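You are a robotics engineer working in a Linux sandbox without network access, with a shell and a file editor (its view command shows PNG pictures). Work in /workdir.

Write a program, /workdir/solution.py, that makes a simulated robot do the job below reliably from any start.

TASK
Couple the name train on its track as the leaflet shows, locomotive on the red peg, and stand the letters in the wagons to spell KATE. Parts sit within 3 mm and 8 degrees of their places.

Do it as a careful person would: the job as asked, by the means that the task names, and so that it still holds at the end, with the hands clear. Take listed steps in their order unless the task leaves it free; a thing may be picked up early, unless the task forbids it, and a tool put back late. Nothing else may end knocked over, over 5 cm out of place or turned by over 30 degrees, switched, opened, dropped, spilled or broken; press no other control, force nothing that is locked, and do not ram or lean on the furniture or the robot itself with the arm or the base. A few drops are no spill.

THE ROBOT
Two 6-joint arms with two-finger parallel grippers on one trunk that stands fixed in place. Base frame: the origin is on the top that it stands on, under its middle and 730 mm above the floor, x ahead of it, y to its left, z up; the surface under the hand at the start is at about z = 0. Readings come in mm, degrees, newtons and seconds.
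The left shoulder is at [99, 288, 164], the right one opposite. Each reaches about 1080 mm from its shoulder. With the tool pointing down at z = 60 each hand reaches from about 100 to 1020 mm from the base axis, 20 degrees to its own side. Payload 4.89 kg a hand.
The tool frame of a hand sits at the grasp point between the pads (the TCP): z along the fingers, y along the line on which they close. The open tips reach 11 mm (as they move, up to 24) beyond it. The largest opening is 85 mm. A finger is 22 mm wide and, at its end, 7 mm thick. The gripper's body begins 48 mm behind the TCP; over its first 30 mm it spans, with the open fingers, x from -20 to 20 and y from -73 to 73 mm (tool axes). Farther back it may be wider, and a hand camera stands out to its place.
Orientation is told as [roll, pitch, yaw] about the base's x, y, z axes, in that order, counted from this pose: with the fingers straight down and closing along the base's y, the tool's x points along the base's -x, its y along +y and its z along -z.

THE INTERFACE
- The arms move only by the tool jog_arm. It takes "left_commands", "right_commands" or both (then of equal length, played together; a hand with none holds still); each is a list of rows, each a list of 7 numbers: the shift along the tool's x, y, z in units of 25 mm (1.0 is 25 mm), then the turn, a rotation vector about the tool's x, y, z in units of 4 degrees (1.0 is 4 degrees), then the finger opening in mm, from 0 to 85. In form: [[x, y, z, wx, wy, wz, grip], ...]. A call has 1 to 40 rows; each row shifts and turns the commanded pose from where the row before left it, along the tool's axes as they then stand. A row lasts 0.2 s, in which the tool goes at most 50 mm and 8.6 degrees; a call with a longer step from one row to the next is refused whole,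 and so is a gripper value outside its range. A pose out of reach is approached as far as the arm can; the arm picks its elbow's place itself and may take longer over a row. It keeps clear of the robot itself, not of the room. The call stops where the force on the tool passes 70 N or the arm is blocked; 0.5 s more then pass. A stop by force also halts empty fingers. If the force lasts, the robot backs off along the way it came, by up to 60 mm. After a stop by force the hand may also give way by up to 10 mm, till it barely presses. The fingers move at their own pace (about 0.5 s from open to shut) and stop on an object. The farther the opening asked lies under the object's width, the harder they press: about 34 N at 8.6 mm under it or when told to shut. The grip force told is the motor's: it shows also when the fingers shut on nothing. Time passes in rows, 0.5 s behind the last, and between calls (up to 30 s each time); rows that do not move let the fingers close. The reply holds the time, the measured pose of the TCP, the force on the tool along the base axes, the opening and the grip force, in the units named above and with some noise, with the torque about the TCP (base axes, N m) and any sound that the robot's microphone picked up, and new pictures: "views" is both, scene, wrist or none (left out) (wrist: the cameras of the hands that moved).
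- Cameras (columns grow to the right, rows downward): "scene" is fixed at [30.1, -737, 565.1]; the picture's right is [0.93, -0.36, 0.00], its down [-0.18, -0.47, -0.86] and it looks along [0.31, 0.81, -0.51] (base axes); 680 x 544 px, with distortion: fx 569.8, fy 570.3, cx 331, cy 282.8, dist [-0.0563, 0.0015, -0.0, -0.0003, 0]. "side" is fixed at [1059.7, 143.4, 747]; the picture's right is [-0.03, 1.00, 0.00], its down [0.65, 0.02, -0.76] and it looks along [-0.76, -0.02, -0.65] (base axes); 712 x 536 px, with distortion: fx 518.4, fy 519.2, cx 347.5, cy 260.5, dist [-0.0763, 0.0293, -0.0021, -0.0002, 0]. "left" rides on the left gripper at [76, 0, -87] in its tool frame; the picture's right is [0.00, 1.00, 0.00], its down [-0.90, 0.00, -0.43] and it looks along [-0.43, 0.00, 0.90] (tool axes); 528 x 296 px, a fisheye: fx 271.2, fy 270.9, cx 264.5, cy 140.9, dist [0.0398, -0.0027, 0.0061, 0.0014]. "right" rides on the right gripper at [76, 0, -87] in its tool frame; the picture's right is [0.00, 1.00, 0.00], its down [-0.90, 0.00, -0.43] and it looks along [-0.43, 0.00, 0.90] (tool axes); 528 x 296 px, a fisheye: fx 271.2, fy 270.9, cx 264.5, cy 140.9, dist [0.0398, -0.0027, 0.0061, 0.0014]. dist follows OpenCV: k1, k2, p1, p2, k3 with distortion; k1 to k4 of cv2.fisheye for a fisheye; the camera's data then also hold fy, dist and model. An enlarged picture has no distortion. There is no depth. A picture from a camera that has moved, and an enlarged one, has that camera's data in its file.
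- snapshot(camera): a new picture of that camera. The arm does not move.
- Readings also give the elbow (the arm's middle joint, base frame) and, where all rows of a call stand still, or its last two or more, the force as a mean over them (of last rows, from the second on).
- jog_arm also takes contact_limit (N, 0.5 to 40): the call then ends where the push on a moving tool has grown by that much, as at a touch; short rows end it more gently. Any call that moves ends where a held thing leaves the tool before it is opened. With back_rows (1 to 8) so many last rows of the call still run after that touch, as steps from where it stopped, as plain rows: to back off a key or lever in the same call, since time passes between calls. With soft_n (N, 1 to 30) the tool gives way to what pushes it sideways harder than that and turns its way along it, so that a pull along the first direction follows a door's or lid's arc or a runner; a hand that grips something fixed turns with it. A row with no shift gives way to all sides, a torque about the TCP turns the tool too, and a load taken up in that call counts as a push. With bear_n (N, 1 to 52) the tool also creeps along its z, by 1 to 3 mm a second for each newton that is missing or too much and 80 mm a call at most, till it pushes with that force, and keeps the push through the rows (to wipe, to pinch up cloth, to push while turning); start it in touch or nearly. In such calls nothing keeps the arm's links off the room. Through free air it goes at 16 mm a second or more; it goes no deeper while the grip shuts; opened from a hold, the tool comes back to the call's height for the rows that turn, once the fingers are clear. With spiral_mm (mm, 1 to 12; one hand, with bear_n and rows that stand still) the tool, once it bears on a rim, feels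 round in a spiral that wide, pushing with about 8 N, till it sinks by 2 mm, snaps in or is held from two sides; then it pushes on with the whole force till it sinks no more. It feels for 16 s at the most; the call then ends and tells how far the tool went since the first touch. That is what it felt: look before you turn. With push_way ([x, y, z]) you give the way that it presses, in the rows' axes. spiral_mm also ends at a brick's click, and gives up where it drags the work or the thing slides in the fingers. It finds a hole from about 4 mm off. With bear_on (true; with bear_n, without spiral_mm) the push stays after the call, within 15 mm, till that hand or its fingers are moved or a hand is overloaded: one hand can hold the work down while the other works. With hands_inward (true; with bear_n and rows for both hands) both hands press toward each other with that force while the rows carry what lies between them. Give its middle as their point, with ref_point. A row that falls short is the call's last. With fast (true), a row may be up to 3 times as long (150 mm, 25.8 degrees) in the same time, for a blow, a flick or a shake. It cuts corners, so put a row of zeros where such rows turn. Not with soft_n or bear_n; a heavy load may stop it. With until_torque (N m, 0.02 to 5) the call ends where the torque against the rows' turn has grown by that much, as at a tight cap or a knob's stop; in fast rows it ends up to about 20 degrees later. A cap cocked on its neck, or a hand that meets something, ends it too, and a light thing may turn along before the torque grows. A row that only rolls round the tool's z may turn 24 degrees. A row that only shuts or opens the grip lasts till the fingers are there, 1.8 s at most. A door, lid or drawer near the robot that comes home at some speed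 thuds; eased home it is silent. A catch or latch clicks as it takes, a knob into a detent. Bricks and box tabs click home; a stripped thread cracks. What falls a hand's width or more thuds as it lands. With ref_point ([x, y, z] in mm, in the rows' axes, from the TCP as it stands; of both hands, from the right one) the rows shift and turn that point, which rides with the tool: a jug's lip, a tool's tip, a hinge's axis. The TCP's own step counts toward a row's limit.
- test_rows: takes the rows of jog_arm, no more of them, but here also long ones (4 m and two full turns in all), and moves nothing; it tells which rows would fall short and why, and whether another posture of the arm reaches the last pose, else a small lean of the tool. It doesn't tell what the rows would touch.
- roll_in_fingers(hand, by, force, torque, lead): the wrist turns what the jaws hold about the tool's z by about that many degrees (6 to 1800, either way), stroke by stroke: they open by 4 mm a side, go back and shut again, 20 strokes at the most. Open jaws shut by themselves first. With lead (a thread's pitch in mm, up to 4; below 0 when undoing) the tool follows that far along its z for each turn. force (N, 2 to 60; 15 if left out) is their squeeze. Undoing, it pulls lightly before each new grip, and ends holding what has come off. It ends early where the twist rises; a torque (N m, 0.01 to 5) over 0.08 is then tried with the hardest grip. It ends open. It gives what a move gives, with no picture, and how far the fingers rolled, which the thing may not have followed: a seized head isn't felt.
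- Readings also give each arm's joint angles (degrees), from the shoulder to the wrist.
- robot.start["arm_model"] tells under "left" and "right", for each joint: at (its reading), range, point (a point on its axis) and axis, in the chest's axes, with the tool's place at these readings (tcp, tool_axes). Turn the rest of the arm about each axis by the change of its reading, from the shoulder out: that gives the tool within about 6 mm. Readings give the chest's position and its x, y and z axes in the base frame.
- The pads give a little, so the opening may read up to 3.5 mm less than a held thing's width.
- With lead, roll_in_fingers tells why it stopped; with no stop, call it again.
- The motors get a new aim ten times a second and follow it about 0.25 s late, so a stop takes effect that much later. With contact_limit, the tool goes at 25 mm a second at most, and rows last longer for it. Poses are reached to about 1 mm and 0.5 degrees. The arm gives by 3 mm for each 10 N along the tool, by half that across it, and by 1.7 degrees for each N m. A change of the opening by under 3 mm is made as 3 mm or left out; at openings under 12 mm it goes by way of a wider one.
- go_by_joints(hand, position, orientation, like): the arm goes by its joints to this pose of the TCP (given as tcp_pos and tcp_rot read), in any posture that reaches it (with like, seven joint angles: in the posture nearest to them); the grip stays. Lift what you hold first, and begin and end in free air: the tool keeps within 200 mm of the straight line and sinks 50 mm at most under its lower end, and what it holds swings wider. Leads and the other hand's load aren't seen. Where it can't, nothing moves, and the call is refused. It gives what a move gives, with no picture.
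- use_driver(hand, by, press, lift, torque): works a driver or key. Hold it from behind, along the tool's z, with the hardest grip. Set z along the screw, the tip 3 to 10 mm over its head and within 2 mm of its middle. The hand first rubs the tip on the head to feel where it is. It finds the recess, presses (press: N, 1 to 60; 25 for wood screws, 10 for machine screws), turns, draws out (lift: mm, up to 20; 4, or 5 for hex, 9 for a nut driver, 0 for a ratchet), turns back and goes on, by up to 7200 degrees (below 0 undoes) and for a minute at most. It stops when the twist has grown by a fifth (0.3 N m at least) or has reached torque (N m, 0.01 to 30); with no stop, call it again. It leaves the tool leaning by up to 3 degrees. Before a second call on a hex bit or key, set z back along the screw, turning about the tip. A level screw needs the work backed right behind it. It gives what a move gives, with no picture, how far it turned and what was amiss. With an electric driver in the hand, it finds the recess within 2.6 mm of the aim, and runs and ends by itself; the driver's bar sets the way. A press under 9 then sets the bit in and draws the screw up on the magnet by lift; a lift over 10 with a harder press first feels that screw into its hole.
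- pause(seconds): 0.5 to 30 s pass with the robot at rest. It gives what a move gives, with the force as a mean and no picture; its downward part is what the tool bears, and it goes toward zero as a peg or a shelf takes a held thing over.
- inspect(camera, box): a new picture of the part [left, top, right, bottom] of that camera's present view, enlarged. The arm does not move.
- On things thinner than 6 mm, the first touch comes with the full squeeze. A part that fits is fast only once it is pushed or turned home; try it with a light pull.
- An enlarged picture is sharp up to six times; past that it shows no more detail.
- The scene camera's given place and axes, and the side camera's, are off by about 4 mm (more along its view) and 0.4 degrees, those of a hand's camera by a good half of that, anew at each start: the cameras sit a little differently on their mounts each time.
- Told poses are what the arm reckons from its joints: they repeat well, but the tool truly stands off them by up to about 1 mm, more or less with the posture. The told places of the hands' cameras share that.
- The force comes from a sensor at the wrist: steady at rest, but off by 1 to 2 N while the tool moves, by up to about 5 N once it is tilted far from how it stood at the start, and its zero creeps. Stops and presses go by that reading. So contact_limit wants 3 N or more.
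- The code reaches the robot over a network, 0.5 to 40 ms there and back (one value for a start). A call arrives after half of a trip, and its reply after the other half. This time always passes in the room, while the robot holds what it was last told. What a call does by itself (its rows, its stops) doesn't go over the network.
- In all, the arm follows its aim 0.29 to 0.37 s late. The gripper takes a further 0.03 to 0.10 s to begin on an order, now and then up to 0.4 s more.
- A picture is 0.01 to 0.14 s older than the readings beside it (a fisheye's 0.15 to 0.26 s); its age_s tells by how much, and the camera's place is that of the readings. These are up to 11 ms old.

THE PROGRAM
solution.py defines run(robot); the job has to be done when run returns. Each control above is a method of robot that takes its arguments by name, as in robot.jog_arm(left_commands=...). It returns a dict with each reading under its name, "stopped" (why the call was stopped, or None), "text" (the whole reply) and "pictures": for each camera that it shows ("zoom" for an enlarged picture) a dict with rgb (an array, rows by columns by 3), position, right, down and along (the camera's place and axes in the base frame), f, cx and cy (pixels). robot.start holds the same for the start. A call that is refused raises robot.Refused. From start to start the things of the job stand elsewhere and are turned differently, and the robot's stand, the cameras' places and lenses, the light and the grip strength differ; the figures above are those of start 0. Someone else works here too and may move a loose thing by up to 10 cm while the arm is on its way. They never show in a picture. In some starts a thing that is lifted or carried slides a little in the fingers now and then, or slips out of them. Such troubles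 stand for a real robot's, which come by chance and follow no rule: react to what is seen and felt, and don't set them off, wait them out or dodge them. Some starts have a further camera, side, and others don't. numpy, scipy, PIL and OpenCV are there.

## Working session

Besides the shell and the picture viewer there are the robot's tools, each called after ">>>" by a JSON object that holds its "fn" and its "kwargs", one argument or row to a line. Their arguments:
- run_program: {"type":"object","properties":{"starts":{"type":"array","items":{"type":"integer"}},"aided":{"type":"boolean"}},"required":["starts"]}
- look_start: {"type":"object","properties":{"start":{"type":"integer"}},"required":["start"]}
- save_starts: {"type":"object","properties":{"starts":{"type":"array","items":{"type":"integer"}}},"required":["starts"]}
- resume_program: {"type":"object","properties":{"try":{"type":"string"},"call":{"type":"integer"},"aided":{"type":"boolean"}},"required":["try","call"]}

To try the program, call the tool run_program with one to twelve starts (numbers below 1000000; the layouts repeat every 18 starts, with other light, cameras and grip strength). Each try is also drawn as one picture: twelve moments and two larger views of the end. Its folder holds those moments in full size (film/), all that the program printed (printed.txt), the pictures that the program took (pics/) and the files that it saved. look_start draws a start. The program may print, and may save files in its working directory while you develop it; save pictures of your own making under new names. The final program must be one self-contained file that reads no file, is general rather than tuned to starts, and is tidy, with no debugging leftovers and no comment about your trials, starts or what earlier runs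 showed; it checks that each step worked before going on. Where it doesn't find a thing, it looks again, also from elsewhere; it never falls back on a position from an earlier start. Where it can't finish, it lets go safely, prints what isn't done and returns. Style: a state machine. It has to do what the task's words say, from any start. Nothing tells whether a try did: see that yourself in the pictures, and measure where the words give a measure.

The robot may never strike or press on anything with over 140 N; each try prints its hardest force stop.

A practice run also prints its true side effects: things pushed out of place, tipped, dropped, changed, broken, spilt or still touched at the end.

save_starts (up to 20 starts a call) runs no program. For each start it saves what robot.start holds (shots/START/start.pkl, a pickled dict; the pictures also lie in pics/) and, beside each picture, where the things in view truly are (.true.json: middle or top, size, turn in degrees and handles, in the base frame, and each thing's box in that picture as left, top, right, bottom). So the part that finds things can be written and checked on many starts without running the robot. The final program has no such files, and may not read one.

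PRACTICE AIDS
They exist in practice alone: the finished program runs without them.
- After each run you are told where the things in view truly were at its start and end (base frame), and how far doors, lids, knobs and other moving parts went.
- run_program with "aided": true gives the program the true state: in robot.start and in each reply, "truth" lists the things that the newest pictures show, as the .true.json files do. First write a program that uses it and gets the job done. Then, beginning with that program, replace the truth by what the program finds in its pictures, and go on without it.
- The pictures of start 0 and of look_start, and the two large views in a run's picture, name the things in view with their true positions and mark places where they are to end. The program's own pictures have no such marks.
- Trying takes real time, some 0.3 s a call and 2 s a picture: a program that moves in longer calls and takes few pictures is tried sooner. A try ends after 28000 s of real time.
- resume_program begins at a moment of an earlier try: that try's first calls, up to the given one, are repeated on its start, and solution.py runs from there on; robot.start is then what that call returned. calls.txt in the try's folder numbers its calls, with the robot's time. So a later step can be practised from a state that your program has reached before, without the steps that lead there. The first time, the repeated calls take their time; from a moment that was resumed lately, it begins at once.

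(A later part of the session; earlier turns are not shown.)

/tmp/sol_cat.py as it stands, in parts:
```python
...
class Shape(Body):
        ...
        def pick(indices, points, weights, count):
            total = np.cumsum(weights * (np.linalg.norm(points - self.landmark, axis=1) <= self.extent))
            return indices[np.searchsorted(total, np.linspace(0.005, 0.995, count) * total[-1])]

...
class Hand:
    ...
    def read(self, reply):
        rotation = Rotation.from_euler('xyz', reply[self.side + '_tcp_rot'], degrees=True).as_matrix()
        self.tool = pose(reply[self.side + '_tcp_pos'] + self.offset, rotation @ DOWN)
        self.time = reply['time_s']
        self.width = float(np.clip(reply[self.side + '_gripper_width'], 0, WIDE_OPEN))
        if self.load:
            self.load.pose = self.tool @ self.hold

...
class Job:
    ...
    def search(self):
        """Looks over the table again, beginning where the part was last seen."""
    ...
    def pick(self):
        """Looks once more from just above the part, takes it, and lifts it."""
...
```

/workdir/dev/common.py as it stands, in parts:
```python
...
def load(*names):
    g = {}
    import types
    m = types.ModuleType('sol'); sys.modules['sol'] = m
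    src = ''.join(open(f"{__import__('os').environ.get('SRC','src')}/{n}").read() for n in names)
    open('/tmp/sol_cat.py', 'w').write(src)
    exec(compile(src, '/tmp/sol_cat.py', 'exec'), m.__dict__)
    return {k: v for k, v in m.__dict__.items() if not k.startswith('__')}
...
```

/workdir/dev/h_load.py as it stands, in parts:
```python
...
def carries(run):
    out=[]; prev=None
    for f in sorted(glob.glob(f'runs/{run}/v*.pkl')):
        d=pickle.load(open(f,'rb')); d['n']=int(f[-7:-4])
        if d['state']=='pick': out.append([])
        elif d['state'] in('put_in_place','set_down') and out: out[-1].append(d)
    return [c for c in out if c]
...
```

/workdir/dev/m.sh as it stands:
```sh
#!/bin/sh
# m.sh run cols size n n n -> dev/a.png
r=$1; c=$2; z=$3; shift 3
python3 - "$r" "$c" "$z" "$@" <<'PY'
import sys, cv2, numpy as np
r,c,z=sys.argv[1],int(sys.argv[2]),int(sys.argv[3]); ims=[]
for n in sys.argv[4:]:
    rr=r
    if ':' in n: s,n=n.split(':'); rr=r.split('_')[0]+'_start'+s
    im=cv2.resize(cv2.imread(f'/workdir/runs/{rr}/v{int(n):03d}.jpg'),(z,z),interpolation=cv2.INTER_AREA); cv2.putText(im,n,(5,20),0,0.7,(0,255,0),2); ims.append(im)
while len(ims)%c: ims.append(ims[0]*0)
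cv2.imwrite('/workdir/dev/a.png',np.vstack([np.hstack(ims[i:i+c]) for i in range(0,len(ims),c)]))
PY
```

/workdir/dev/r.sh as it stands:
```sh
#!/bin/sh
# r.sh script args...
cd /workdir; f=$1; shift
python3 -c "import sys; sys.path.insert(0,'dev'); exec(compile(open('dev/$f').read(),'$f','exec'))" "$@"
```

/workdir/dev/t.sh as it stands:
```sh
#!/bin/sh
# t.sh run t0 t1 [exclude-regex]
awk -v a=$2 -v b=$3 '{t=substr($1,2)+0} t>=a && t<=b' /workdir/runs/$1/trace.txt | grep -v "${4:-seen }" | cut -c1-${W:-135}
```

View /workdir/runs/019_start99/film.png

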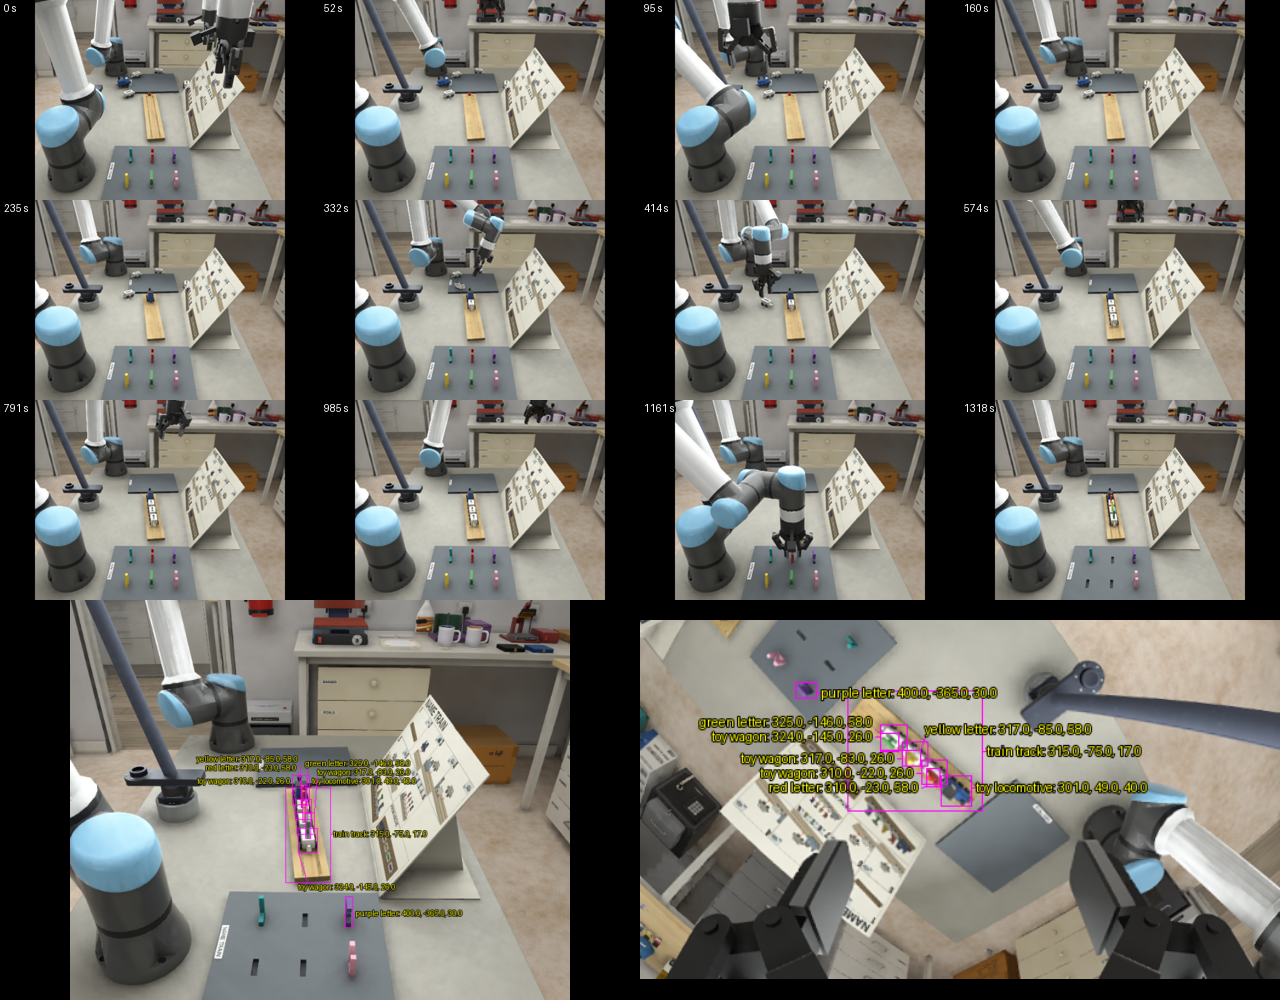

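```bash
cd /workdir && cat > dev/x.py <<'EOF'
import glob,re,numpy as np
n_runs=0; tot={}; carries={'v':0,'l':0}
for f in sorted(glob.glob('runs/0*/trace.txt')):
    L=open(f).read().splitlines(); n_runs+=1; kind=None; pick=None
    for i,l in enumerate(L):
        m=re.search(r'MAKE_PLAN step \d+ call \d+ (\w+) \[([^\]]*)\] yaw (\S+)',l)
        if m: kind=m[1]; pick=np.array(m[2].split(),float); yaw=float(m[3])
        if re.search(r'PUT_IN_PLACE|SET_DOWN',l) and kind: carries['v' if len(kind)>1 else 'l']+=1
        if 'held thing left' in l or 'has left the fingers' in l and 'RECOVER' in l and not any('held thing left' in x for x in L[i-4:i]):
            tot[len(kind)>1]=tot.get(len(kind)>1,0)+1
            if len(kind)>1:
                row=re.search(r'row (\d+)',l); nxt=next((x for x in L[i:] if 'MAKE_PLAN' in x),'')
                prev=next(x for x in L[i::-1] if re.search(r'\] [A-Z_]+ step',x) and 'RECOVER' not in x)
                m=re.search(r'call \d+ (\w+) \[([^\]]*)\] yaw (\S+) tilt (\S+)',nxt)
                snd=[x for x in L[i:i+4] if 'SOUND' in x]
                print(f[5:-10],prev.split()[1][:3],kind[:4],pick.round(),round(yaw),'row',row and row[1],'->',m and (m[1][:4],np.array(m[2].split(),float).round(),m[3],m[4]),snd and snd[0].split('heard')[1][:22])
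print(n_runs,tot,carries)
EOF
dev/r.sh x.py
```

```text
009_start24 PUT wago [432. 374.  27.] 128 row 4 -> ('wago', array([238., 428.,  20.]), '-87.0', '21.1') []
009_start24 PUT wago [210. 270.  15.] -87 row 3 -> ('wago', array([306., 501.,  27.]), '-97.0', '0.2') []
009_start27 PUT wago [505. 215.  15.] 83 row 5 -> ('wago', array([207., 321.,  26.]), '-147.7', '0.5') []
010_start32 PUT wago [209. 423.  21.] 180 row 13 -> ('wago', array([215.,  45.,  15.]), '32.6', '0.4') : thud']
011_start51 PUT loco [490. 301.  28.] 94 row 5 -> ('loco', array([461., 250.,  23.]), '105.4', '85.2') []
011_start51 SET loco [461. 250.  23.] 105 row 4 -> ('loco', array([484., 269.,  22.]), '104.0', '81.8') []
012_start44 SET wago [550. 272.  15.] -131 row 22 -> ('wago', array([383., 331.,  29.]), '-70.7', '113.2') []
012_start51 PUT loco [490. 300.  28.] 94 row 6 -> ('loco', array([438., 268.,  28.]), '100.9', '96.2') []
013_start51 PUT wago [174. 304.  20.] 85 row 12 -> ('wago', array([361.,  55.,  15.]), '-89.6', '0.2') : thud']
014_start71 PUT loco [413. 312.  40.] 11 row 5 -> ('loco', array([397., 372.,  28.]), '17.9', '96.8') []
016_start75 PUT wago [174. 280.  20.] -1 row 10 -> ('wago', array([260., 358.,  27.]), '-98.7', '0.0') : thud']
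016_start86 PUT wago [365. 474.  27.] -31 row 4 -> ('wago', array([359., 496.,  26.]), '-34.3', '33.8') []
017_start78 PIC wago [434. 376.  27.] 128 row 8 -> ('wago', array([428., 356.,  26.]), '130.9', '0.2') : thud']
019_start90 PUT wago [325. 423.  27.] -177 row 27 -> ('wago', array([417., 225.,  15.]), '43.2', '0.4') : thud']
019_start98 PUT loco [323. -25.  17.] 11 row 14 -> ('loco', array([ 170., -216.,   28.]), '-138.3', '0.3') : thud']
019_start98 PUT loco [180.  90.  28.] -50 row 8 -> ('loco', array([156., 115.,  17.]), '-155.5', '96.0') : thud']
019_start98 PUT loco [180.  89.  28.] -50 row 12 -> ('loco', array([394., 115.,  42.]), '-96.1', '0.2') []
019_start99 PUT wago [503. 210.  16.] 83 row 12 -> ('wago', array([490., 177.,  18.]), '133.3', '112.9') []
019_start99 SET wago [490. 177.  18.] 133 row 15 -> ('wago', array([236., 163.,  30.]), '142.8', '113.1') []
019_start99 PUT wago [345. 399.  15.] 158 row 8 -> ('K', array([ 323., -370.,   30.]), '-90.1', '0.1') : thud, thud, thud']
77 {True: 20, False: 22} {'v': 554, 'l': 407}
```

```bash
cd /workdir && W=170 dev/t.sh 019_start98 195 256 "seen [wKATELN]\|  fit [wKATELN]\|  find [wKATELN]"
```

```text
[195]   feel left to [257.6  48.5  80.8] off [ 0.4 -0.1  0.5] F [0.8, 1.1, 0.7]
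[199]   feel left to [257.5  48.5  45.8] off [-0.2 -0.2  0.5] F [0.8, -0.3, 0.6]
[200]   grip 0 -> 22.8 F [0.2, 0.2, 0.4]
[202]   feel left to [257.5  48.5  59.8] off [0.7 0.1 0.3] F [0.7, 0.5, -1.5]
[206]   travel left [ 353. -111.  135.] tilt 20 True
[207]   grip 48 -> 47.5 F [-0.5, -1.1, 1.8]
[207] RECOVER step 0 call 90 practice
[209] LOOK_ROUND step 0 call 92 
[212]   travel left [ 275. -156.  364.] tilt 5 True
[213]   grip 85 -> 85.0 F [0.7, 0.4, -0.1]
[213]   view 24
[213]     seen locomotive [323.1 -25.2  17.3] yaw 11.1 tilt 96.6 s0.68 sh1.00
[213]     fit locomotive s0.11 sh0.99 d [-1.4  -1.19  0.86 -1.9   2.47 -1.92]
[213]     fit locomotive s0.14 sh0.99 d [ 0.99  0.35  0.64 -1.   -1.24  1.73]
[213]     fit locomotive s0.44 sh1.00 d [ 0.08  0.39 -0.07 -0.57 -0.36 -0.49]
[213] INSPECT step 0 call 96 
[221]   travel left [470. 105. 117.] tilt 41 True
[221]   view 25
[221]     fit track s0.86 sh0.34 d [ 0.04  0.18  0.15  0.01 -0.    0.06]
[221] CHOOSE step 0 call 99 
[221] EXAMINE step 0 call 99 locomotive [323.1 -25.2  17.3] yaw 11.1 tilt 96.6 up [ 0.   -0.99 -0.12]
[224]   travel left [ 437. -113.  139.] tilt 53 True
[224]   view 26
[224]     find locomotive s0.68 sh1.00 d [ 0.    0.39 -0.07 -0.21 -0.27  0.04]
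[224]     seen locomotive [323.1 -25.4  17. ] yaw 11.4 tilt 96.8 s0.68 sh1.00
[224]     fit locomotive s0.06 sh0.97 d [-1.17 -0.5  -0.01 -1.21  1.34 -1.28]
[224]     fit locomotive s0.04 sh0.99 d [-1.57  4.04  0.11  4.66  0.88  6.  ]
[224]     fit locomotive s0.39 sh1.00 d [-0.18  0.3  -0.11  0.3  -0.23 -0.6 ]
[224] MAKE_PLAN step 0 call 102 locomotive [323.  -25.3  16.9] yaw 11.4 tilt 96.8 up [ 0.   -0.99 -0.12]
[224] PICK step 0 call 104 left w64.2 o85.0 cost 5.9 z [ 0.    0.83 -0.56] x [-0.    0.56  0.83] stop None
[235]   travel left [313.  26.  71.] tilt 41 True
[235]   view 27
[235]     find locomotive s0.63 sh1.00 d [-0.05 -0.13  0.21  0.2   0.19 -0.  ]
[235]     fit locomotive s0.61 sh1.00 d [ 0.   -0.03 -0.01  0.14  0.1  -0.06]
[238]   feel left to [316.   13.2  56.3] off [ 0.4  0.4 -0.2] F [2.5, 3.0, 0.6]
[242]   feel left to [320.5  -9.1  29.8] off [ 0.1  0.4 -0.4] F [2.8, 3.6, 0.4]
[243]   grip 0 -> 66.5 F [4.0, 4.6, 11.6]
[245]   feel left to [320.5  -9.1  43.8] off [ 0.4 -0.  -0.7] F [3.0, 2.9, -0.8]
[245] PUT_IN_PLACE step 0 call 111 
[252]   travel left [374. 130.  94.] tilt 56 True
[252]   view 28
[252]     fit locomotive s0.21 sh0.89 d [-0.21  0.9  -0.5  -0.64  0.21  0.56]
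[252]     fit locomotive s0.26 sh0.91 d [-0.42  0.    0.18  0.49  0.54 -0.3 ]
[252]     fit locomotive s0.22 sh0.91 d [ 0.07  0.56  0.25  0.07  0.25 -0.51]
[252]     find locomotive s0.51 sh0.88 d [-1.89  3.07 -2.46 -0.51  2.06 -0.15]
[252]     fit track s0.11 sh0.17 d [-0.19  1.37  0.04  0.   -0.    0.1 ]
[252] RECOVER step 0 call 114 the train is not where it was
[256]   feel left to [373.8 129.8 124. ] off [-0.   0.3 -0.3] F [0.6, -0.4, 2.5]
```

```bash
cd /workdir && grep -n "RECOVER\|fit track\|PICK\|SET_DOWN\|INSPECT\|FIND_TR\|CALIB\|mount\|DRAG\|STOPPED stopped in row [0-9]* ([a-z]* hand): the held" runs/019_start98/trace.txt | awk -F'[][]' '$2>=250 && $2<=1330' | cut -d: -f2- | cut -c1-140 | uniq -f1 | head -90; dev/m.sh 019_start98 3 500 25 27 28
```

```text
[252]     fit track s0.11 sh0.17 d [-0.19  1.37  0.04  0.   -0.    0.1 ]
[252] RECOVER step 0 call 114 the train is not where it was
[267] INSPECT step 0 call 122 
[275]     fit track s0.78 sh0.33 d [ 3.29 -2.52 -0.45 -0.01 -0.03  0.55]
[284]   STOPPED stopped in row 14 (left hand): the held thing left the tool; the commanded pose is now the measured one
[284] RECOVER step 0 call 129 the arm was stopped on its way
[315] INSPECT step 0 call 144 
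[322]     fit track s0.58 sh0.42 d [ 1.24 -2.6  -0.11  0.03 -0.01  0.54]
[340] PICK step 0 call 156 left w23.2 o45.2 cost 0.0 z [ 0.  0. -1.] x [-1.  0.  0.] stop None
[359]     fit track s0.59 sh0.21 d [ 2.25 -3.14  0.27  0.   -0.    0.34]
[362]     fit track s0.09 sh0.17 d [ 2.33 -1.42  0.06 -0.01 -0.01  0.13]
[362] RECOVER step 0 call 168 the train is not where it was
[377] INSPECT step 0 call 176 
[383]     fit track s0.79 sh0.33 d [ 3.28 -2.69 -0.18 -0.04  0.01  0.54]
[393]     fit track s0.52 sh0.21 d [ 2.25 -3.19  0.26  0.   -0.    0.32]
[396]     fit track s0.30 sh0.17 d [ 1.93 -3.27  0.15 -0.01 -0.01  0.17]
[396] RECOVER step 0 call 186 the train is not where it was
[411] INSPECT step 0 call 194 
[419]     fit track s0.54 sh0.42 d [ 1.48 -2.63  0.16 -0.    0.03  0.56]
[419] SET_DOWN step 0 call 197 
[445] PICK step 0 call 212 left w23.2 o45.2 cost 0.0 z [ 0.  0. -1.] x [-1.  0.  0.] stop None
[468]     fit track s0.63 sh0.21 d [ 2.44 -3.1   0.25  0.   -0.01  0.34]
[470]     fit track s0.34 sh0.17 d [ 2.22 -3.37  0.18 -0.01 -0.    0.16]
[470] RECOVER step 0 call 224 the train is not where it was
[485] INSPECT step 0 call 232 
[493]     fit track s0.82 sh0.33 d [ 3.38 -2.47 -0.24 -0.05  0.01  0.55]
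[503]     fit track s0.36 sh0.21 d [ 2.7  -3.4   0.19 -0.   -0.02  0.15]
[503] RECOVER step 0 call 240 the train is not where it was
[518] INSPECT step 0 call 248 
[527]     fit track s0.80 sh0.33 d [ 3.42 -2.47 -0.42 -0.01 -0.03  0.5 ]
[527] SET_DOWN step 0 call 251 
[552] PICK step 0 call 266 left w23.2 o34.2 cost 1.0 z [ 0.  0. -1.] x [-1.  0.  0.] stop None
[575]     fit track s0.46 sh0.21 d [ 2.65 -3.27  0.29  0.   -0.01  0.3 ]
[578]     fit track s0.42 sh0.17 d [ 2.06 -3.27  0.3  -0.   -0.    0.22]
[580]     fit track s0.10 sh0.14 d [ 1.74 -1.97  0.11 -0.01 -0.    0.09]
[580] RECOVER step 0 call 280 the train is not where it was
[596] INSPECT step 0 call 288 
[608]     fit track s0.69 sh0.40 d [ 3.74 -2.69 -0.11  0.   -0.04  0.58]
[618]     fit track s0.43 sh0.22 d [ 2.97 -3.32  0.28  0.01 -0.02  0.33]
[621]     fit track s0.11 sh0.18 d [ 2.11 -0.59  0.07 -0.01  0.    0.12]
[621] RECOVER step 0 call 298 the train is not where it was
[638] INSPECT step 0 call 306 
[656]     fit track s0.55 sh0.42 d [ 1.43 -2.26  0.15 -0.    0.03  0.62]
[656] SET_DOWN step 0 call 310 
[683] PICK step 0 call 325 left w23.2 o45.2 cost 1.2 z [ 0.26  0.   -0.97] x [-0.97  0.   -0.26] stop None
[704]   STOPPED stopped in row 8 (left hand): the held thing left the tool; the commanded pose is now the measured one
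[704] RECOVER step 0 call 334 the arm was stopped on its way
[711] INSPECT step 0 call 340 
[719]     fit track s0.75 sh0.34 d [ 3.48 -2.72 -0.42  0.02 -0.03  0.48]
[723] PICK step 0 call 348 left w65 o85.0 cost 5.0 z [ 0.   -0.71  0.71] x [-0.    0.71  0.71] stop [281.  64.  20.]
[741] SET_DOWN step 0 call 355 
[767] PICK step 0 call 370 right w64.2 o85.0 cost 5.9 z [ 0.   -0.83 -0.56] x [ 0.    0.56 -0.83] stop [243. -39.   6.]
[783] SET_DOWN step 0 call 377 
[812] PICK step 0 call 392 left w23.2 o45.2 cost 0.0 z [ 0.  0. -1.] x [-1.  0.  0.] stop None
[832]     fit track s0.50 sh0.21 d [ 2.59 -3.13  0.31  0.   -0.01  0.35]
[834]     fit track s0.43 sh0.17 d [ 2.   -3.25  0.23 -0.   -0.    0.26]
[836]     fit track s0.44 sh0.15 d [ 1.75 -3.37  0.32 -0.01  0.    0.23]
[838]     fit track s0.09 sh0.15 d [ 1.79 -1.12  0.09 -0.   -0.    0.04]
[838] RECOVER step 0 call 408 the train is not where it was
[855] INSPECT step 0 call 416 
[862]     fit track s0.54 sh0.42 d [ 1.36 -2.61  0.21 -0.01  0.03  0.57]
[874]     fit track s0.59 sh0.20 d [ 2.29 -3.12  0.26  0.   -0.01  0.3 ]
[877]     fit track s0.51 sh0.17 d [ 2.14 -3.41  0.32 -0.01 -0.01  0.26]
[879]     fit track s0.55 sh0.21 d [ 1.74 -2.95  0.23 -0.02  0.01  0.4 ]
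[881]     fit track s0.39 sh0.18 d [ 1.2  -2.77  0.14 -0.01 -0.    0.44]
[882]     fit track s0.16 sh0.18 d [ 0.61 -1.   -0.05 -0.01  0.01  0.07]
[882] RECOVER step 0 call 432 the train is not where it was
[897] INSPECT step 0 call 440 
[903]     fit track s0.81 sh0.33 d [ 3.37 -2.05 -0.43  0.   -0.03  0.57]
[903] SET_DOWN step 0 call 443 
[931] PICK step 0 call 458 left w64.2 o85.0 cost 5.9 z [ 0.    0.56 -0.83] x [-0.    0.83  0.56] stop None
[958]     fit track s0.34 sh0.10 d [-0.8  -3.3   0.2  -0.01 -0.    0.33]
[958] RECOVER step 0 call 468 the train is not where it was
[973] INSPECT step 0 call 476 
[981]     fit track s0.81 sh0.33 d [ 3.26 -2.34 -0.38 -0.02 -0.03  0.5 ]
[992]     fit track s0.31 sh0.09 d [-0.   -3.22  0.08 -0.01 -0.    0.36]
[992] RECOVER step 0 call 484 the train is not where it was
[1006] INSPECT step 0 call 492 
[1013]     fit track s0.82 sh0.33 d [ 3.41 -2.42 -0.23 -0.05  0.01  0.55]
[1013] SET_DOWN step 0 call 495 
[1038] PICK step 0 call 510 left w0 o0.0 cost 2.0 z [ 0.    0.01 -1.  ] x [-0.11  0.99  0.01] stop [146. 110.  -0.]
[1049] DRAG step 0 call 513 [-35.  20.  -0.]
[1052] RECOVER step 0 call 514 the fingers met something on their way to the part
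[1063] PICK step 0 call 524 left w23.2 o34.2 cost 1.0 z [ 0.  0. -1.] x [-1.  0.  0.] stop None
[1087]     fit track s0.44 sh0.21 d [ 2.84 -3.26  0.31  0.01 -0.02  0.31]
[1090]     fit track s0.32 sh0.18 d [ 1.89 -3.41  0.17 -0.01  0.    0.16]
[1090] RECOVER step 0 call 536 the train is not where it was
[1104] INSPECT step 0 call 544 
[1111]     fit track s0.65 sh0.40 d [ 3.66 -2.51 -0.09 -0.   -0.04  0.56]
[1121]     fit track s0.53 sh0.21 d [ 2.36 -3.33  0.25 -0.   -0.    0.31]
```

View /workdir/dev/a.png

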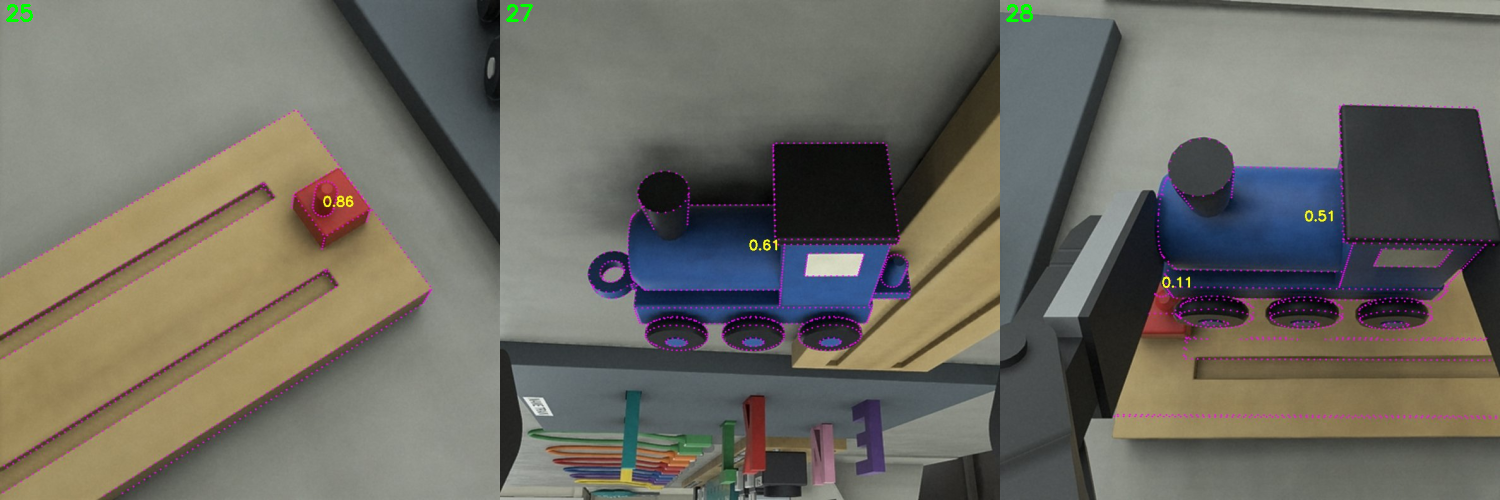

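```bash
cd /workdir && W=170 dev/t.sh 019_start96 570 690 "seen [KAELN]\|  fit [KAELN]\|  find [KAELN]\|  fit [wl].* s0.[0-3]" | head -90
```

```text
[571]   feel right to [ 373.4 -316.5   63.5] off [0.6 0.  0.4] F [0.3, 0.0, 0.6]
[575]   travel right [421.  -8. 138.] tilt 20 True
[576]   SOUND ['heard: thud']
[576]   grip 33 -> 32.8 F [0.5, 0.4, 1.6]
[576] RECOVER step 7 call 284 practice
[578] LOOK_ROUND step 7 call 286 
[581]   travel right [421. -97. 362.] tilt 5 True
[583]   grip 85 -> 85.0 F [0.1, -0.1, 0.4]
[583]   view 75
[583]     seen T [ 439.5 -105.2    3.5] yaw -166.4 tilt 95.3 s0.83 sh1.00
[583]     seen T [ 439.5 -105.2    3.5] yaw -166.4 tilt 95.3 s0.83 sh1.00
[583]     fit T s0.59 sh1.00 d [-0.1  -1.24 -0.4  -2.19  0.31 -0.16]
[583]     fit T s0.59 sh1.00 d [ 0.1   1.25 -0.4   2.21 -0.31 -0.16]
[583]     fit T s0.83 sh1.00 d [ 0.02 -0.38 -0.02  0.06 -0.    0.05]
[583]     fit T s0.59 sh1.00 d [-0.1  -1.25 -0.4  -2.21  0.31 -0.16]
[583]     fit T s0.59 sh1.00 d [ 0.1   1.25 -0.4   2.2  -0.31 -0.16]
[583]     fit T s0.83 sh1.00 d [ 0.02 -0.4  -0.02  0.07 -0.01  0.04]
[583] INSPECT step 7 call 290 
[589]   travel right [ 125. -150.  650.] tilt 0 True
[594]   travel left [332. 221. 150.] tilt 7 True
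[595]   grip 85 -> 85.0 F [0.5, 0.0, -0.1]
[595]   view 76
[595]     fit track s0.76 sh0.18 d [ 0.14  0.18 -0.02  0.03  0.   -0.05]
[598]   travel left [292. 219. 195.] tilt 18 True
[598]   view 77
[598]     fit track s0.72 sh0.21 d [-0.29  0.15 -0.1   0.04  0.   -0.06]
[600]   travel left [299. 236. 195.] tilt 18 True
[600]   view 78
[600]     fit track s0.74 sh0.24 d [-0.38 -0.21 -0.17  0.03  0.02 -0.05]
[604]   travel left [296. 184. 195.] tilt 18 True
[604]   view 79
[604]     fit track s0.68 sh0.21 d [ 0.02  0.33 -0.07  0.04  0.   -0.04]
[604] CHOOSE step 7 call 305 
[604] EXAMINE step 0 call 305 locomotive [343.2 207.   39. ] yaw -84.6 tilt 0.1 up [-0. -0.  1.]
[607]   travel left [297. 158. 210.] tilt 19 True
[607]   view 80
[607]     find locomotive s0.55 sh0.99 d [-3.75 -0.1   1.36 -0.6   6.98  0.62]
[607]     find wagon s0.48 sh1.00 d [ 0.13 -0.61  0.66 -0.12  0.99  0.66]
[607]     seen locomotive [343.5 207.4  40.2] yaw -84.1 tilt 6.9 s0.52 sh0.99
[607]     seen wagon [349.4 136.2  26.1] yaw -84.1 tilt 1.1 s0.48 sh1.00
[607]     seen wagon [349.3 136.2  26.3] yaw -84.1 tilt 1.0 s0.48 sh1.00
[607]     fit wagon s0.44 sh1.00 d [-0.07  0.16  0.41 -0.14  0.15  0.57]
[607]     fit wagon s0.44 sh1.00 d [-0.03  0.07  0.27 -0.17  0.1   0.61]
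[607]     fit track s0.56 sh0.35 d [-0.28  0.08 -0.05  0.01  0.    0.01]
[607]     fit locomotive s0.44 sh0.99 d [-2.03  0.72  0.58 -0.98  5.   -0.31]
[607]   home? False locomotive [-2.03  0.72  0.58 -0.98  5.   -0.31]
[607] MAKE_PLAN step 0 call 308 locomotive [343.6 207.2  39.6] yaw -84.9 tilt 5.1 up [-0.09 -0.02  1.  ]
[607] PICK step 0 call 310 left w23.2 o45.2 cost 0.0 z [ 0.  0. -1.] x [-1.  0.  0.] stop [450. 209.  -0.]
[619]   travel left [345. 207. 112.] tilt 5 True
[619]   view 81
[619]     find locomotive s0.56 sh1.00 d [-0.13 -0.61  2.    0.88  2.02  0.54]
[619]     fit locomotive s0.40 sh1.00 d [ 0.63 -0.9   1.91  0.28  0.14  0.24]
[621]   feel left to [342.8 205.7  94.4] off [ 0.3 -0.5 -0. ] F [0.3, -0.2, 0.2]
[625]   feel left to [342.3 210.   59.6] off [-0.1 -0.3  0.3] F [0.7, 0.1, 0.4]
[626]   grip 0 -> 22.8 F [0.3, -0.2, 0.4]
[628]   feel left to [342.5 208.3  73.5] off [-0.  -0.3 -0.3] F [0.1, -0.2, -1.5]
[628] SET_DOWN step 0 call 317 
[632]   travel left [449. 216.  83.] tilt 0 True
[632]   view 82
[632]     fit locomotive s0.58 sh0.51 d [-0.11 -0.2   0.07 -0.12  0.11  0.12]
[632]     fit locomotive s0.57 sh0.51 d [ 0.1  -0.21  3.03 -0.16  0.26  0.17]
[632]     find locomotive s0.59 sh0.51 d [-0.16 -0.34  0.22 -0.12  0.05 -0.13]
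[634]   feel left to [449.6 216.   62.8] off [ 0.5 -0.3  0.1] F [0.6, -0.4, -1.2]
[638]   STOPPED stopped in row 16 (left hand): the force on the tool changed by as much as was asked; the commanded pose now lies on the row's line, as far along as t
[638]   feel left to [449.6 216.   42.8] off [ 0.7 -0.2  3.7] F [1.0, -0.1, 0.4]
[639]   grip 33 -> 33.2 F [0.9, -0.1, 0.1]
[642]   feel left to [450.3 216.2  96.5] off [-0.6 -0.3 -0.5] F [1.0, -0.2, -0.7]
[642] CHOOSE step 0 call 324 
[642] EXAMINE step 0 call 324 wagon [366.8 -50.1  26. ] yaw -84.0 tilt 0.5 up [-0.    0.01  1.  ]
[646]   travel left [412.  -1. 197.] tilt 19 True
[647]   grip 85 -> 85.0 F [0.7, -0.7, -0.3]
[647]   view 83
[647]     find wagon s0.05 sh0.97 d [ 6.98  2.1  -0.6  -2.51 -1.88 -3.63]
[647]     find wagon s0.09 sh1.00 d [-15.78   4.05   2.37   2.76   3.69  -5.39]
[647]     seen wagon [366.7 -17.1  27.5] yaw -93.5 tilt 7.3 s0.66 sh1.00
[647]     fit wagon s0.54 sh1.00 d [ 0.17 -0.13  0.15 -0.08 -0.15 -0.11]
[647]     seen T [ 440.1 -103.1    6.8] yaw -166.4 tilt 91.0 s0.80 sh0.84
[647]     seen T [ 440.1 -103.1    6.8] yaw -166.4 tilt 91.0 s0.80 sh0.84
[647]     fit T s0.55 sh0.88 d [ 0.2  -0.   -1.25  3.57  0.74 -0.27]
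[647]     fit T s0.55 sh0.88 d [-0.2   0.   -1.25 -3.57 -0.74 -0.27]
[647]     fit T s0.80 sh0.84 d [-0.07 -0.22  0.13 -0.05 -0.   -0.02]
[647]     fit T s0.55 sh0.88 d [ 0.19 -0.   -1.24  3.57  0.74 -0.26]
[647]     fit T s0.55 sh0.88 d [-0.2   0.01 -1.25 -3.58 -0.74 -0.26]
[647]     fit T s0.80 sh0.84 d [-0.07 -0.22  0.13 -0.05 -0.   -0.03]
[647]   OVER the part is no longer where it was
[647] CHOOSE step 0 call 328 
[647] EXAMINE step 0 call 328 wagon [356.   74.7  25.6] yaw -84.8 tilt 0.0 up [-0.  0.  1.]
[656]   travel left [402. 123. 197.] tilt 19 True
[656]   view 84
[656]     find wagon s0.02 sh1.00 d [11.61 -3.25  3.09 -4.81  1.26 -1.46]
```

```bash
cd /workdir && dev/m.sh 019_start96 3 500 75 77 79 80 83 84
```

```text
(no output)
```

View /workdir/dev/a.png

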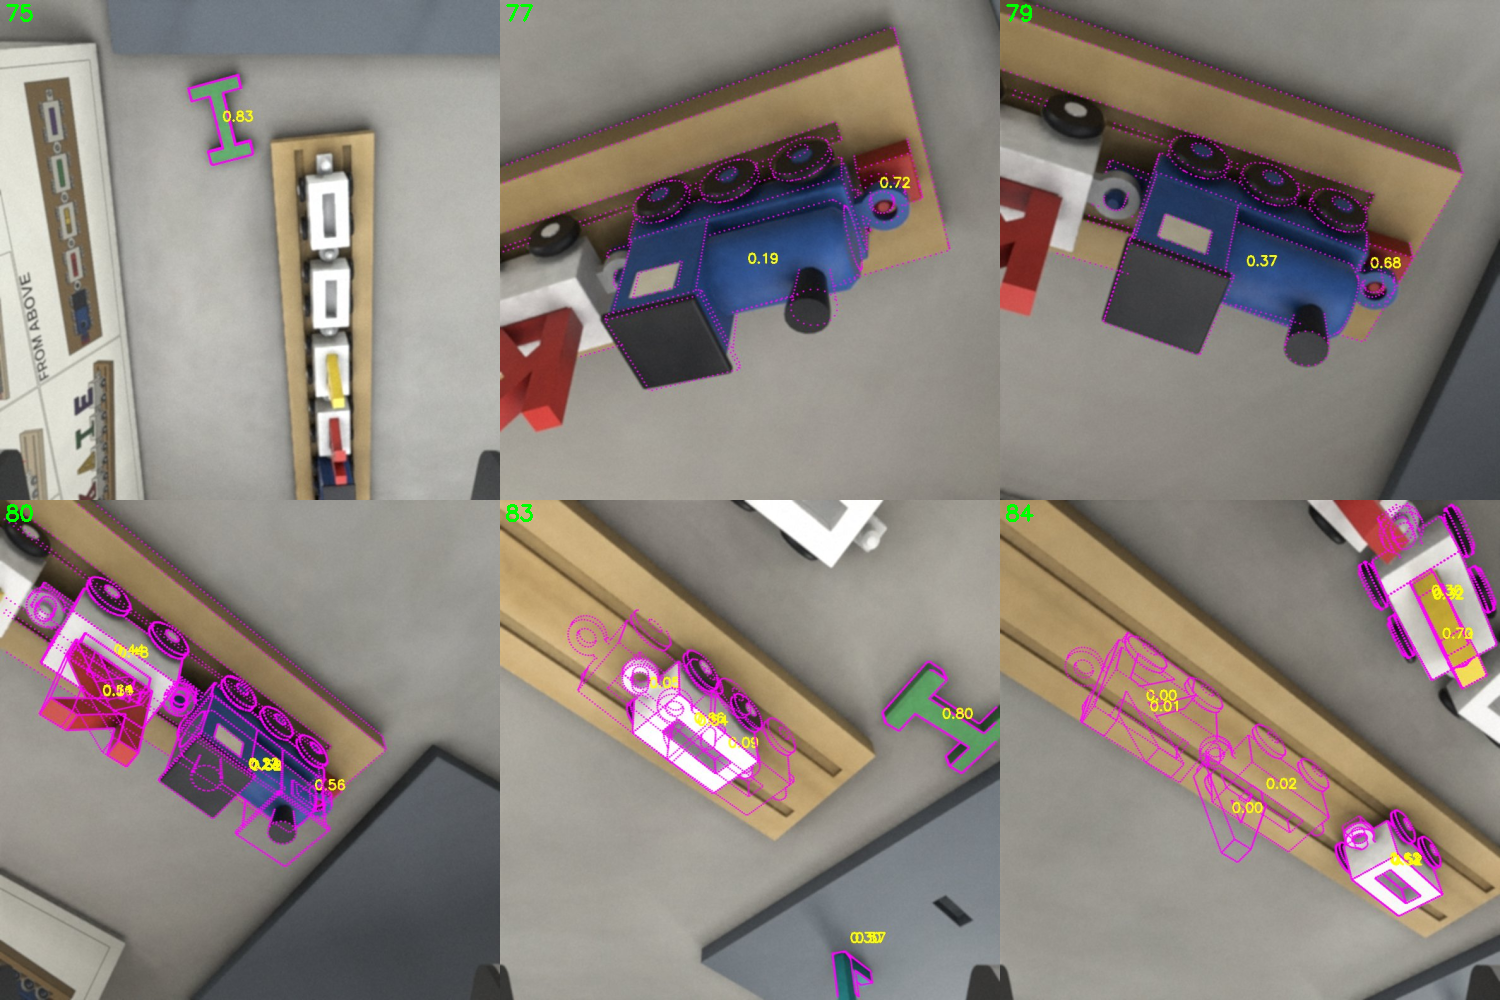

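```bash
cd /workdir && W=150 dev/t.sh 019_start96 215 330 "seen \|  fit wagon\|  fit track\|  find \|travel\|EXAM\|CHOOSE\|MAKE" | head -70
```

```text
[218]   feel left to [400.7 464.2  58. ] off [-0.3 -0.1  0.2] F [0.5, -0.2, 0.5]
[220]   grip 0 -> 22.8 F [0.8, -0.2, 0.2]
[222]   feel left to [400.7 464.3  72. ] off [-0.2 -0.2  0.5] F [0.2, 0.3, -0.7]
[222] PUT_IN_PLACE step 0 call 99 
[230]   view 27
[230]     fit locomotive s0.59 sh0.50 d [ 0.03 -0.26  0.16 -0.15  0.03  0.06]
[230]     fit locomotive s0.54 sh0.51 d [ 0.25 -0.31  2.88 -0.16  0.3   0.01]
[230]     fit locomotive s0.30 sh0.50 d [ 0.82  0.11  4.14  0.19 -0.07  0.35]
[233]   feel left to [342.4 207.3  69.6] off [-0.7 -0.2 -0.1] F [0.0, -0.2, -0.2]
[233]   view 28
[233]     fit locomotive s0.59 sh0.52 d [-0.03 -0.37 -0.02 -0.18  0.19 -0.09]
[233]     fit locomotive s0.58 sh0.52 d [ 0.21 -0.38  2.9  -0.1   0.34 -0.11]
[233]     fit locomotive s0.32 sh0.53 d [ 1.05  0.17  4.23  0.27 -0.27  0.4 ]
[235]   feel left to [342.5 213.4  70. ] off [-0.5  0.1  0.5] F [1.0, 0.2, 0.1]
[235]   view 29
[235]     fit locomotive s0.59 sh0.52 d [-0.02 -0.36 -0.   -0.21  0.16 -0.05]
[235]     fit locomotive s0.57 sh0.52 d [ 0.2  -0.37  3.02 -0.21  0.28 -0.09]
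[235]     fit locomotive s0.32 sh0.55 d [ 1.05 -0.04  4.38  0.05 -0.39  0.23]
[239]   STOPPED stopped in row 15 (left hand): the force on the tool changed by as much as was asked; the commanded pose now lies on the row's line, a
[239]   feel left to [342.5 213.4  54.9] off [ 0.1 -0.3  2.4] F [0.9, -0.1, 0.6]
[239]   view 30
[239]     fit locomotive s0.58 sh0.50 d [-0.03 -0.39  0.02 -0.29  0.18 -0.01]
[239]     fit locomotive s0.57 sh0.50 d [ 0.19 -0.42  2.99 -0.28  0.33 -0.08]
[239]     fit locomotive s0.17 sh0.52 d [0.29 0.12 3.95 0.07 0.2  0.32]
[239]   home? True locomotive [ 0.01  0.57  0.52  0.01  0.16 -0.06]
[239] LET_GO step 0 call 108 
[241]   grip 33 -> 33.2 F [0.3, 0.1, 0.4]
[244]   feel left to [342.3 213.1 107.3] off [-0.2 -0.2 -0.5] F [0.6, 0.2, 0.5]
[244]   view 31
[244]     fit locomotive s0.56 sh0.98 d [ 0.15  0.32  0.11 -0.11  0.33 -0.18]
[244]   home? True locomotive [ 0.15  0.32  0.11 -0.11  0.33 -0.18]
[244] ACCEPT step 0 call 111 
[249]   grip 85 -> 85.0 F [0.1, -0.5, 0.6]
[249]   view 32
[256] PICK step 1 call 119 right w26 o48 cost 0.0 z [ 0.  0. -1.] x [-1.  0.  0.] stop None
[261]   view 33
[263]   feel right to [211.4 180.2  78.9] off [ 0.2  0.4 -0.7] F [0.0, 0.5, 0.4]
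[267]   feel right to [211.4 180.2  43.9] off [-0.1  0.4 -0.7] F [-0.1, 0.2, 0.6]
[269]   grip 0 -> 26.0 F [0.1, 0.1, 1.2]
[271]   feel right to [211.4 180.3  57.9] off [-0.1  0.3 -1.1] F [-0.1, 0.5, -0.2]
[271] PUT_IN_PLACE step 1 call 126 
[279]   view 34
[279]     fit locomotive s0.77 sh0.15 d [-0.    0.49  0.04 -0.05 -0.04  0.06]
[282]   feel right to [350.2 128.2  66.7] off [0.  0.9 0.4] F [0.0, -0.1, 0.1]
[282]   view 35
[282]     fit locomotive s0.95 sh0.11 d [-0.28  0.53  0.02 -0.08 -0.01 -0.01]
[284]   feel right to [349.9 134.9  67.3] off [-0.5 -0.3 -0.3] F [-0.1, 0.3, 0.1]
[284]   view 36
[284]     fit locomotive s0.62 sh0.24 d [ 0.05  0.43 -0.02 -0.09  0.05 -0.05]
[288]   feel right to [349.9 134.9  53.1] off [0.  0.  1.4] F [-1.0, -1.1, 5.1]
[288]   view 37
[288]     fit locomotive s0.09 sh0.28 d [0.24 0.52 0.   0.07 0.02 0.04]
[288]   home? True wagon [-0.27 -0.06 -0.01 -0.09 -0.11 -0.08]
[288] LET_GO step 1 call 135 
[290]   grip 36 -> 35.6 F [-0.1, 0.2, 0.7]
[293]   feel right to [350.2 134.9 104.5] off [-0.2 -0.1 -2. ] F [0.3, 0.1, -0.1]
[293]   view 38
[293]     fit locomotive s0.21 sh0.26 d [ 0.08  0.33  0.02 -0.04  0.01  0.28]
[293]   home? True wagon [-0.98  0.09  0.36  0.04  0.11  0.01]
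[293] ACCEPT step 1 call 138 
[304]   view 39
[304] PICK step 2 call 145 left w26 o48 cost 0.0 z [ 0.  0. -1.] x [-1.  0.  0.] stop None
[311]   view 40
[314]   feel left to [431.3 376.9  90.7] off [-0.6 -0.2  0.1] F [0.8, 0.5, 0.4]
[318]   feel left to [431.3 376.9  55.7] off [0.  0.1 0.5] F [1.6, 0.3, 0.3]
[319]   grip 0 -> 26.0 F [1.1, 0.0, 0.6]
[321]   feel left to [431.4 376.9  69.7] off [-0.2  0.1  0.4] F [0.5, 0.0, 0.1]
[321] PUT_IN_PLACE step 2 call 152 
```

```bash
cd /workdir && python3 - <<'EOF'
import cv2,pickle,numpy as np
ims=[]
for n in (36,37,38):
    d=pickle.load(open(f'runs/019_start96/v{n:03d}.pkl','rb')); ims.append(cv2.imdecode(d['png'],1)[:,:,::-1])
cv2.imwrite('dev/a.png',np.hstack(ims))
EOF
cat > dev/x.py <<'EOF'
# how often the support's fit collapses when the next vehicle is pressed down
import glob,re
for f in sorted(glob.glob('runs/01[4-9]*/trace.txt')):
    L=open(f).read().splitlines(); out=[]
    for i,l in enumerate(L):
        m=re.search(r'LET_GO step ([1-4]) ',l)
        if m:
            kind='locomotive' if m[1]=='1' else 'wagon'
            j=next(j for j in range(i,len(L)) if 'home?' in L[j] or 'OVER' in L[j])
            fits=[x for x in L[i:j] if f'fit {kind}' in x]
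            k=next(j for j in range(i,0,-1) if ' feel ' in L[j]); F=re.search(r'F \[.*, (.*)\]',L[k])[1]
            if fits: s=re.search(r's(\S+) sh(\S+)',fits[0]); out.append(f'{m[1]}:{s[1]}/{s[2]}F{F}')
    print(f[5:-10],*out)
EOF
dev/r.sh x.py
```

```text
014_start39 1:0.64/0.32F5.3 2:0.65/0.52F4.9 3:0.61/0.63F0.8 4:0.65/0.63F3.0
014_start57 1:0.64/0.32F3.5 2:0.66/0.51F4.6 3:0.59/0.63F4.0 4:0.63/0.64F6.6
014_start63 1:0.60/0.27F5.8 2:0.64/0.51F4.0 3:0.62/0.81F6.8 4:0.64/0.51F4.6
014_start64 1:0.60/0.26F0.9 2:0.66/0.50F4.0 3:0.64/0.50F7.2 4:0.64/0.49F5.6
014_start68 1:0.58/0.32F4.9 2:0.69/0.46F5.1 3:0.68/0.47F3.3
014_start71 1:0.56/0.41F5.6 2:0.62/0.59F4.7 3:0.61/0.55F5.4 4:0.65/0.51F5.3
016_start75 1:0.60/0.32F5.8 2:0.67/0.49F5.8 3:0.66/0.48F4.4 4:0.64/0.51F3.6
016_start81 1:0.59/0.31F4.1 2:0.69/0.48F5.9 3:0.64/0.49F4.9 4:0.70/0.48F7.4
016_start82 1:0.65/0.30F3.9 2:0.63/0.48F3.2 3:0.66/0.47F5.8 4:0.62/0.51F5.0
016_start84 1:0.63/0.29F5.8 2:0.65/0.49F4.7 3:0.63/0.63F-0.3 4:0.66/0.51F5.8
016_start86 1:0.56/0.29F5.4 2:0.70/0.46F5.2 3:0.67/0.63F3.3 4:0.69/0.48F5.0
016_start87 1:0.72/0.28F3.2 2:0.57/0.57F4.9 3:0.69/0.47F5.8 4:0.68/0.48F1.2
017_start72 1:0.64/0.30F1.4 2:0.66/0.51F5.2 3:0.66/0.50F2.1 4:0.66/0.85F4.5
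017_start73 1:0.67/0.27F4.9 2:0.66/0.52F5.7 3:0.68/0.48F0.7 4:0.66/0.49F5.8
017_start74 1:0.64/0.29F4.9 2:0.47/0.53F4.5 3:0.64/0.48F3.2 4:0.62/0.49F3.8
017_start76 1:0.68/0.28F7.5 2:0.66/0.46F5.1 3:0.69/0.47F5.4 4:0.58/0.79F6.5
017_start77 1:0.62/0.29F4.8 2:0.65/0.49F3.0 3:0.61/0.49F2.3 4:0.65/0.57F0.6
017_start78 1:0.58/0.31F5.2 2:0.59/0.51F5.5 3:0.58/0.78F5.2 4:0.63/0.51F4.0
017_start79 1:0.63/0.30F4.2 2:0.64/0.49F2.0 3:0.66/0.47F3.6 4:0.62/0.49F5.9
017_start80 1:0.74/0.27F3.7 2:0.64/0.49F5.9 3:0.65/0.48F4.4 4:0.63/0.57F6.5
017_start83 1:0.60/0.32F5.5 2:0.66/0.49F5.0 3:0.70/0.47F4.5 4:0.67/0.55F6.7
017_start85 1:0.62/0.28F4.9 2:0.67/0.49F5.4 3:0.61/0.64F4.0 4:0.65/0.50F2.6
017_start88 1:0.65/0.29F5.0 2:0.64/0.51F3.6 3:0.63/0.58F1.1 4:0.64/0.50F5.5
017_start89 1:0.59/0.39F5.8 2:0.55/0.56F6.2 3:0.68/0.48F4.0 4:0.62/0.57F2.8
019_start100 1:0.58/0.27F5.4 2:0.65/0.50F3.7 3:0.62/0.48F1.7 4:0.70/0.50F5.2
019_start104 1:0.56/0.28F1.2 2:0.65/0.50F5.9 3:0.71/0.68F7.6 4:0.65/0.50F4.9
019_start90 1:0.47/0.32F0.5 2:0.59/0.49F7.9 3:0.62/0.48F3.0 4:0.59/0.85F6.6
019_start91 1:0.59/0.28F6.2 2:0.69/0.48F5.6 3:0.68/0.50F5.2 4:0.66/0.51F3.9
019_start92 1:0.68/0.29F5.6 2:0.65/0.47F5.9 3:0.63/0.48F3.5 4:0.61/0.50F3.6
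019_start93
019_start94 1:0.58/0.31F4.5 2:0.65/0.51F2.8 3:0.66/0.49F2.8 4:0.58/0.79F5.1
019_start95 1:0.53/0.29F5.4 2:0.64/0.47F3.3 3:0.65/0.47F3.2 4:0.66/0.56F5.4
019_start96 1:0.21/0.26F5.1 2:0.63/0.47F5.9 3:0.54/0.79F1.0 4:0.63/0.46F5.0 1:0.14/0.27F6.1
019_start97 1:0.49/0.28F3.7 2:0.63/0.48F3.3 3:0.63/0.49F3.1 4:0.67/0.47F4.3
019_start98 1:0.75/0.23F3.7 2:0.64/0.49F3.2 3:0.62/0.85F4.5 4:0.67/0.51F2.6
019_start99 1:0.62/0.28F5.2 2:0.64/0.52F5.3 3:0.64/0.50F4.8
```

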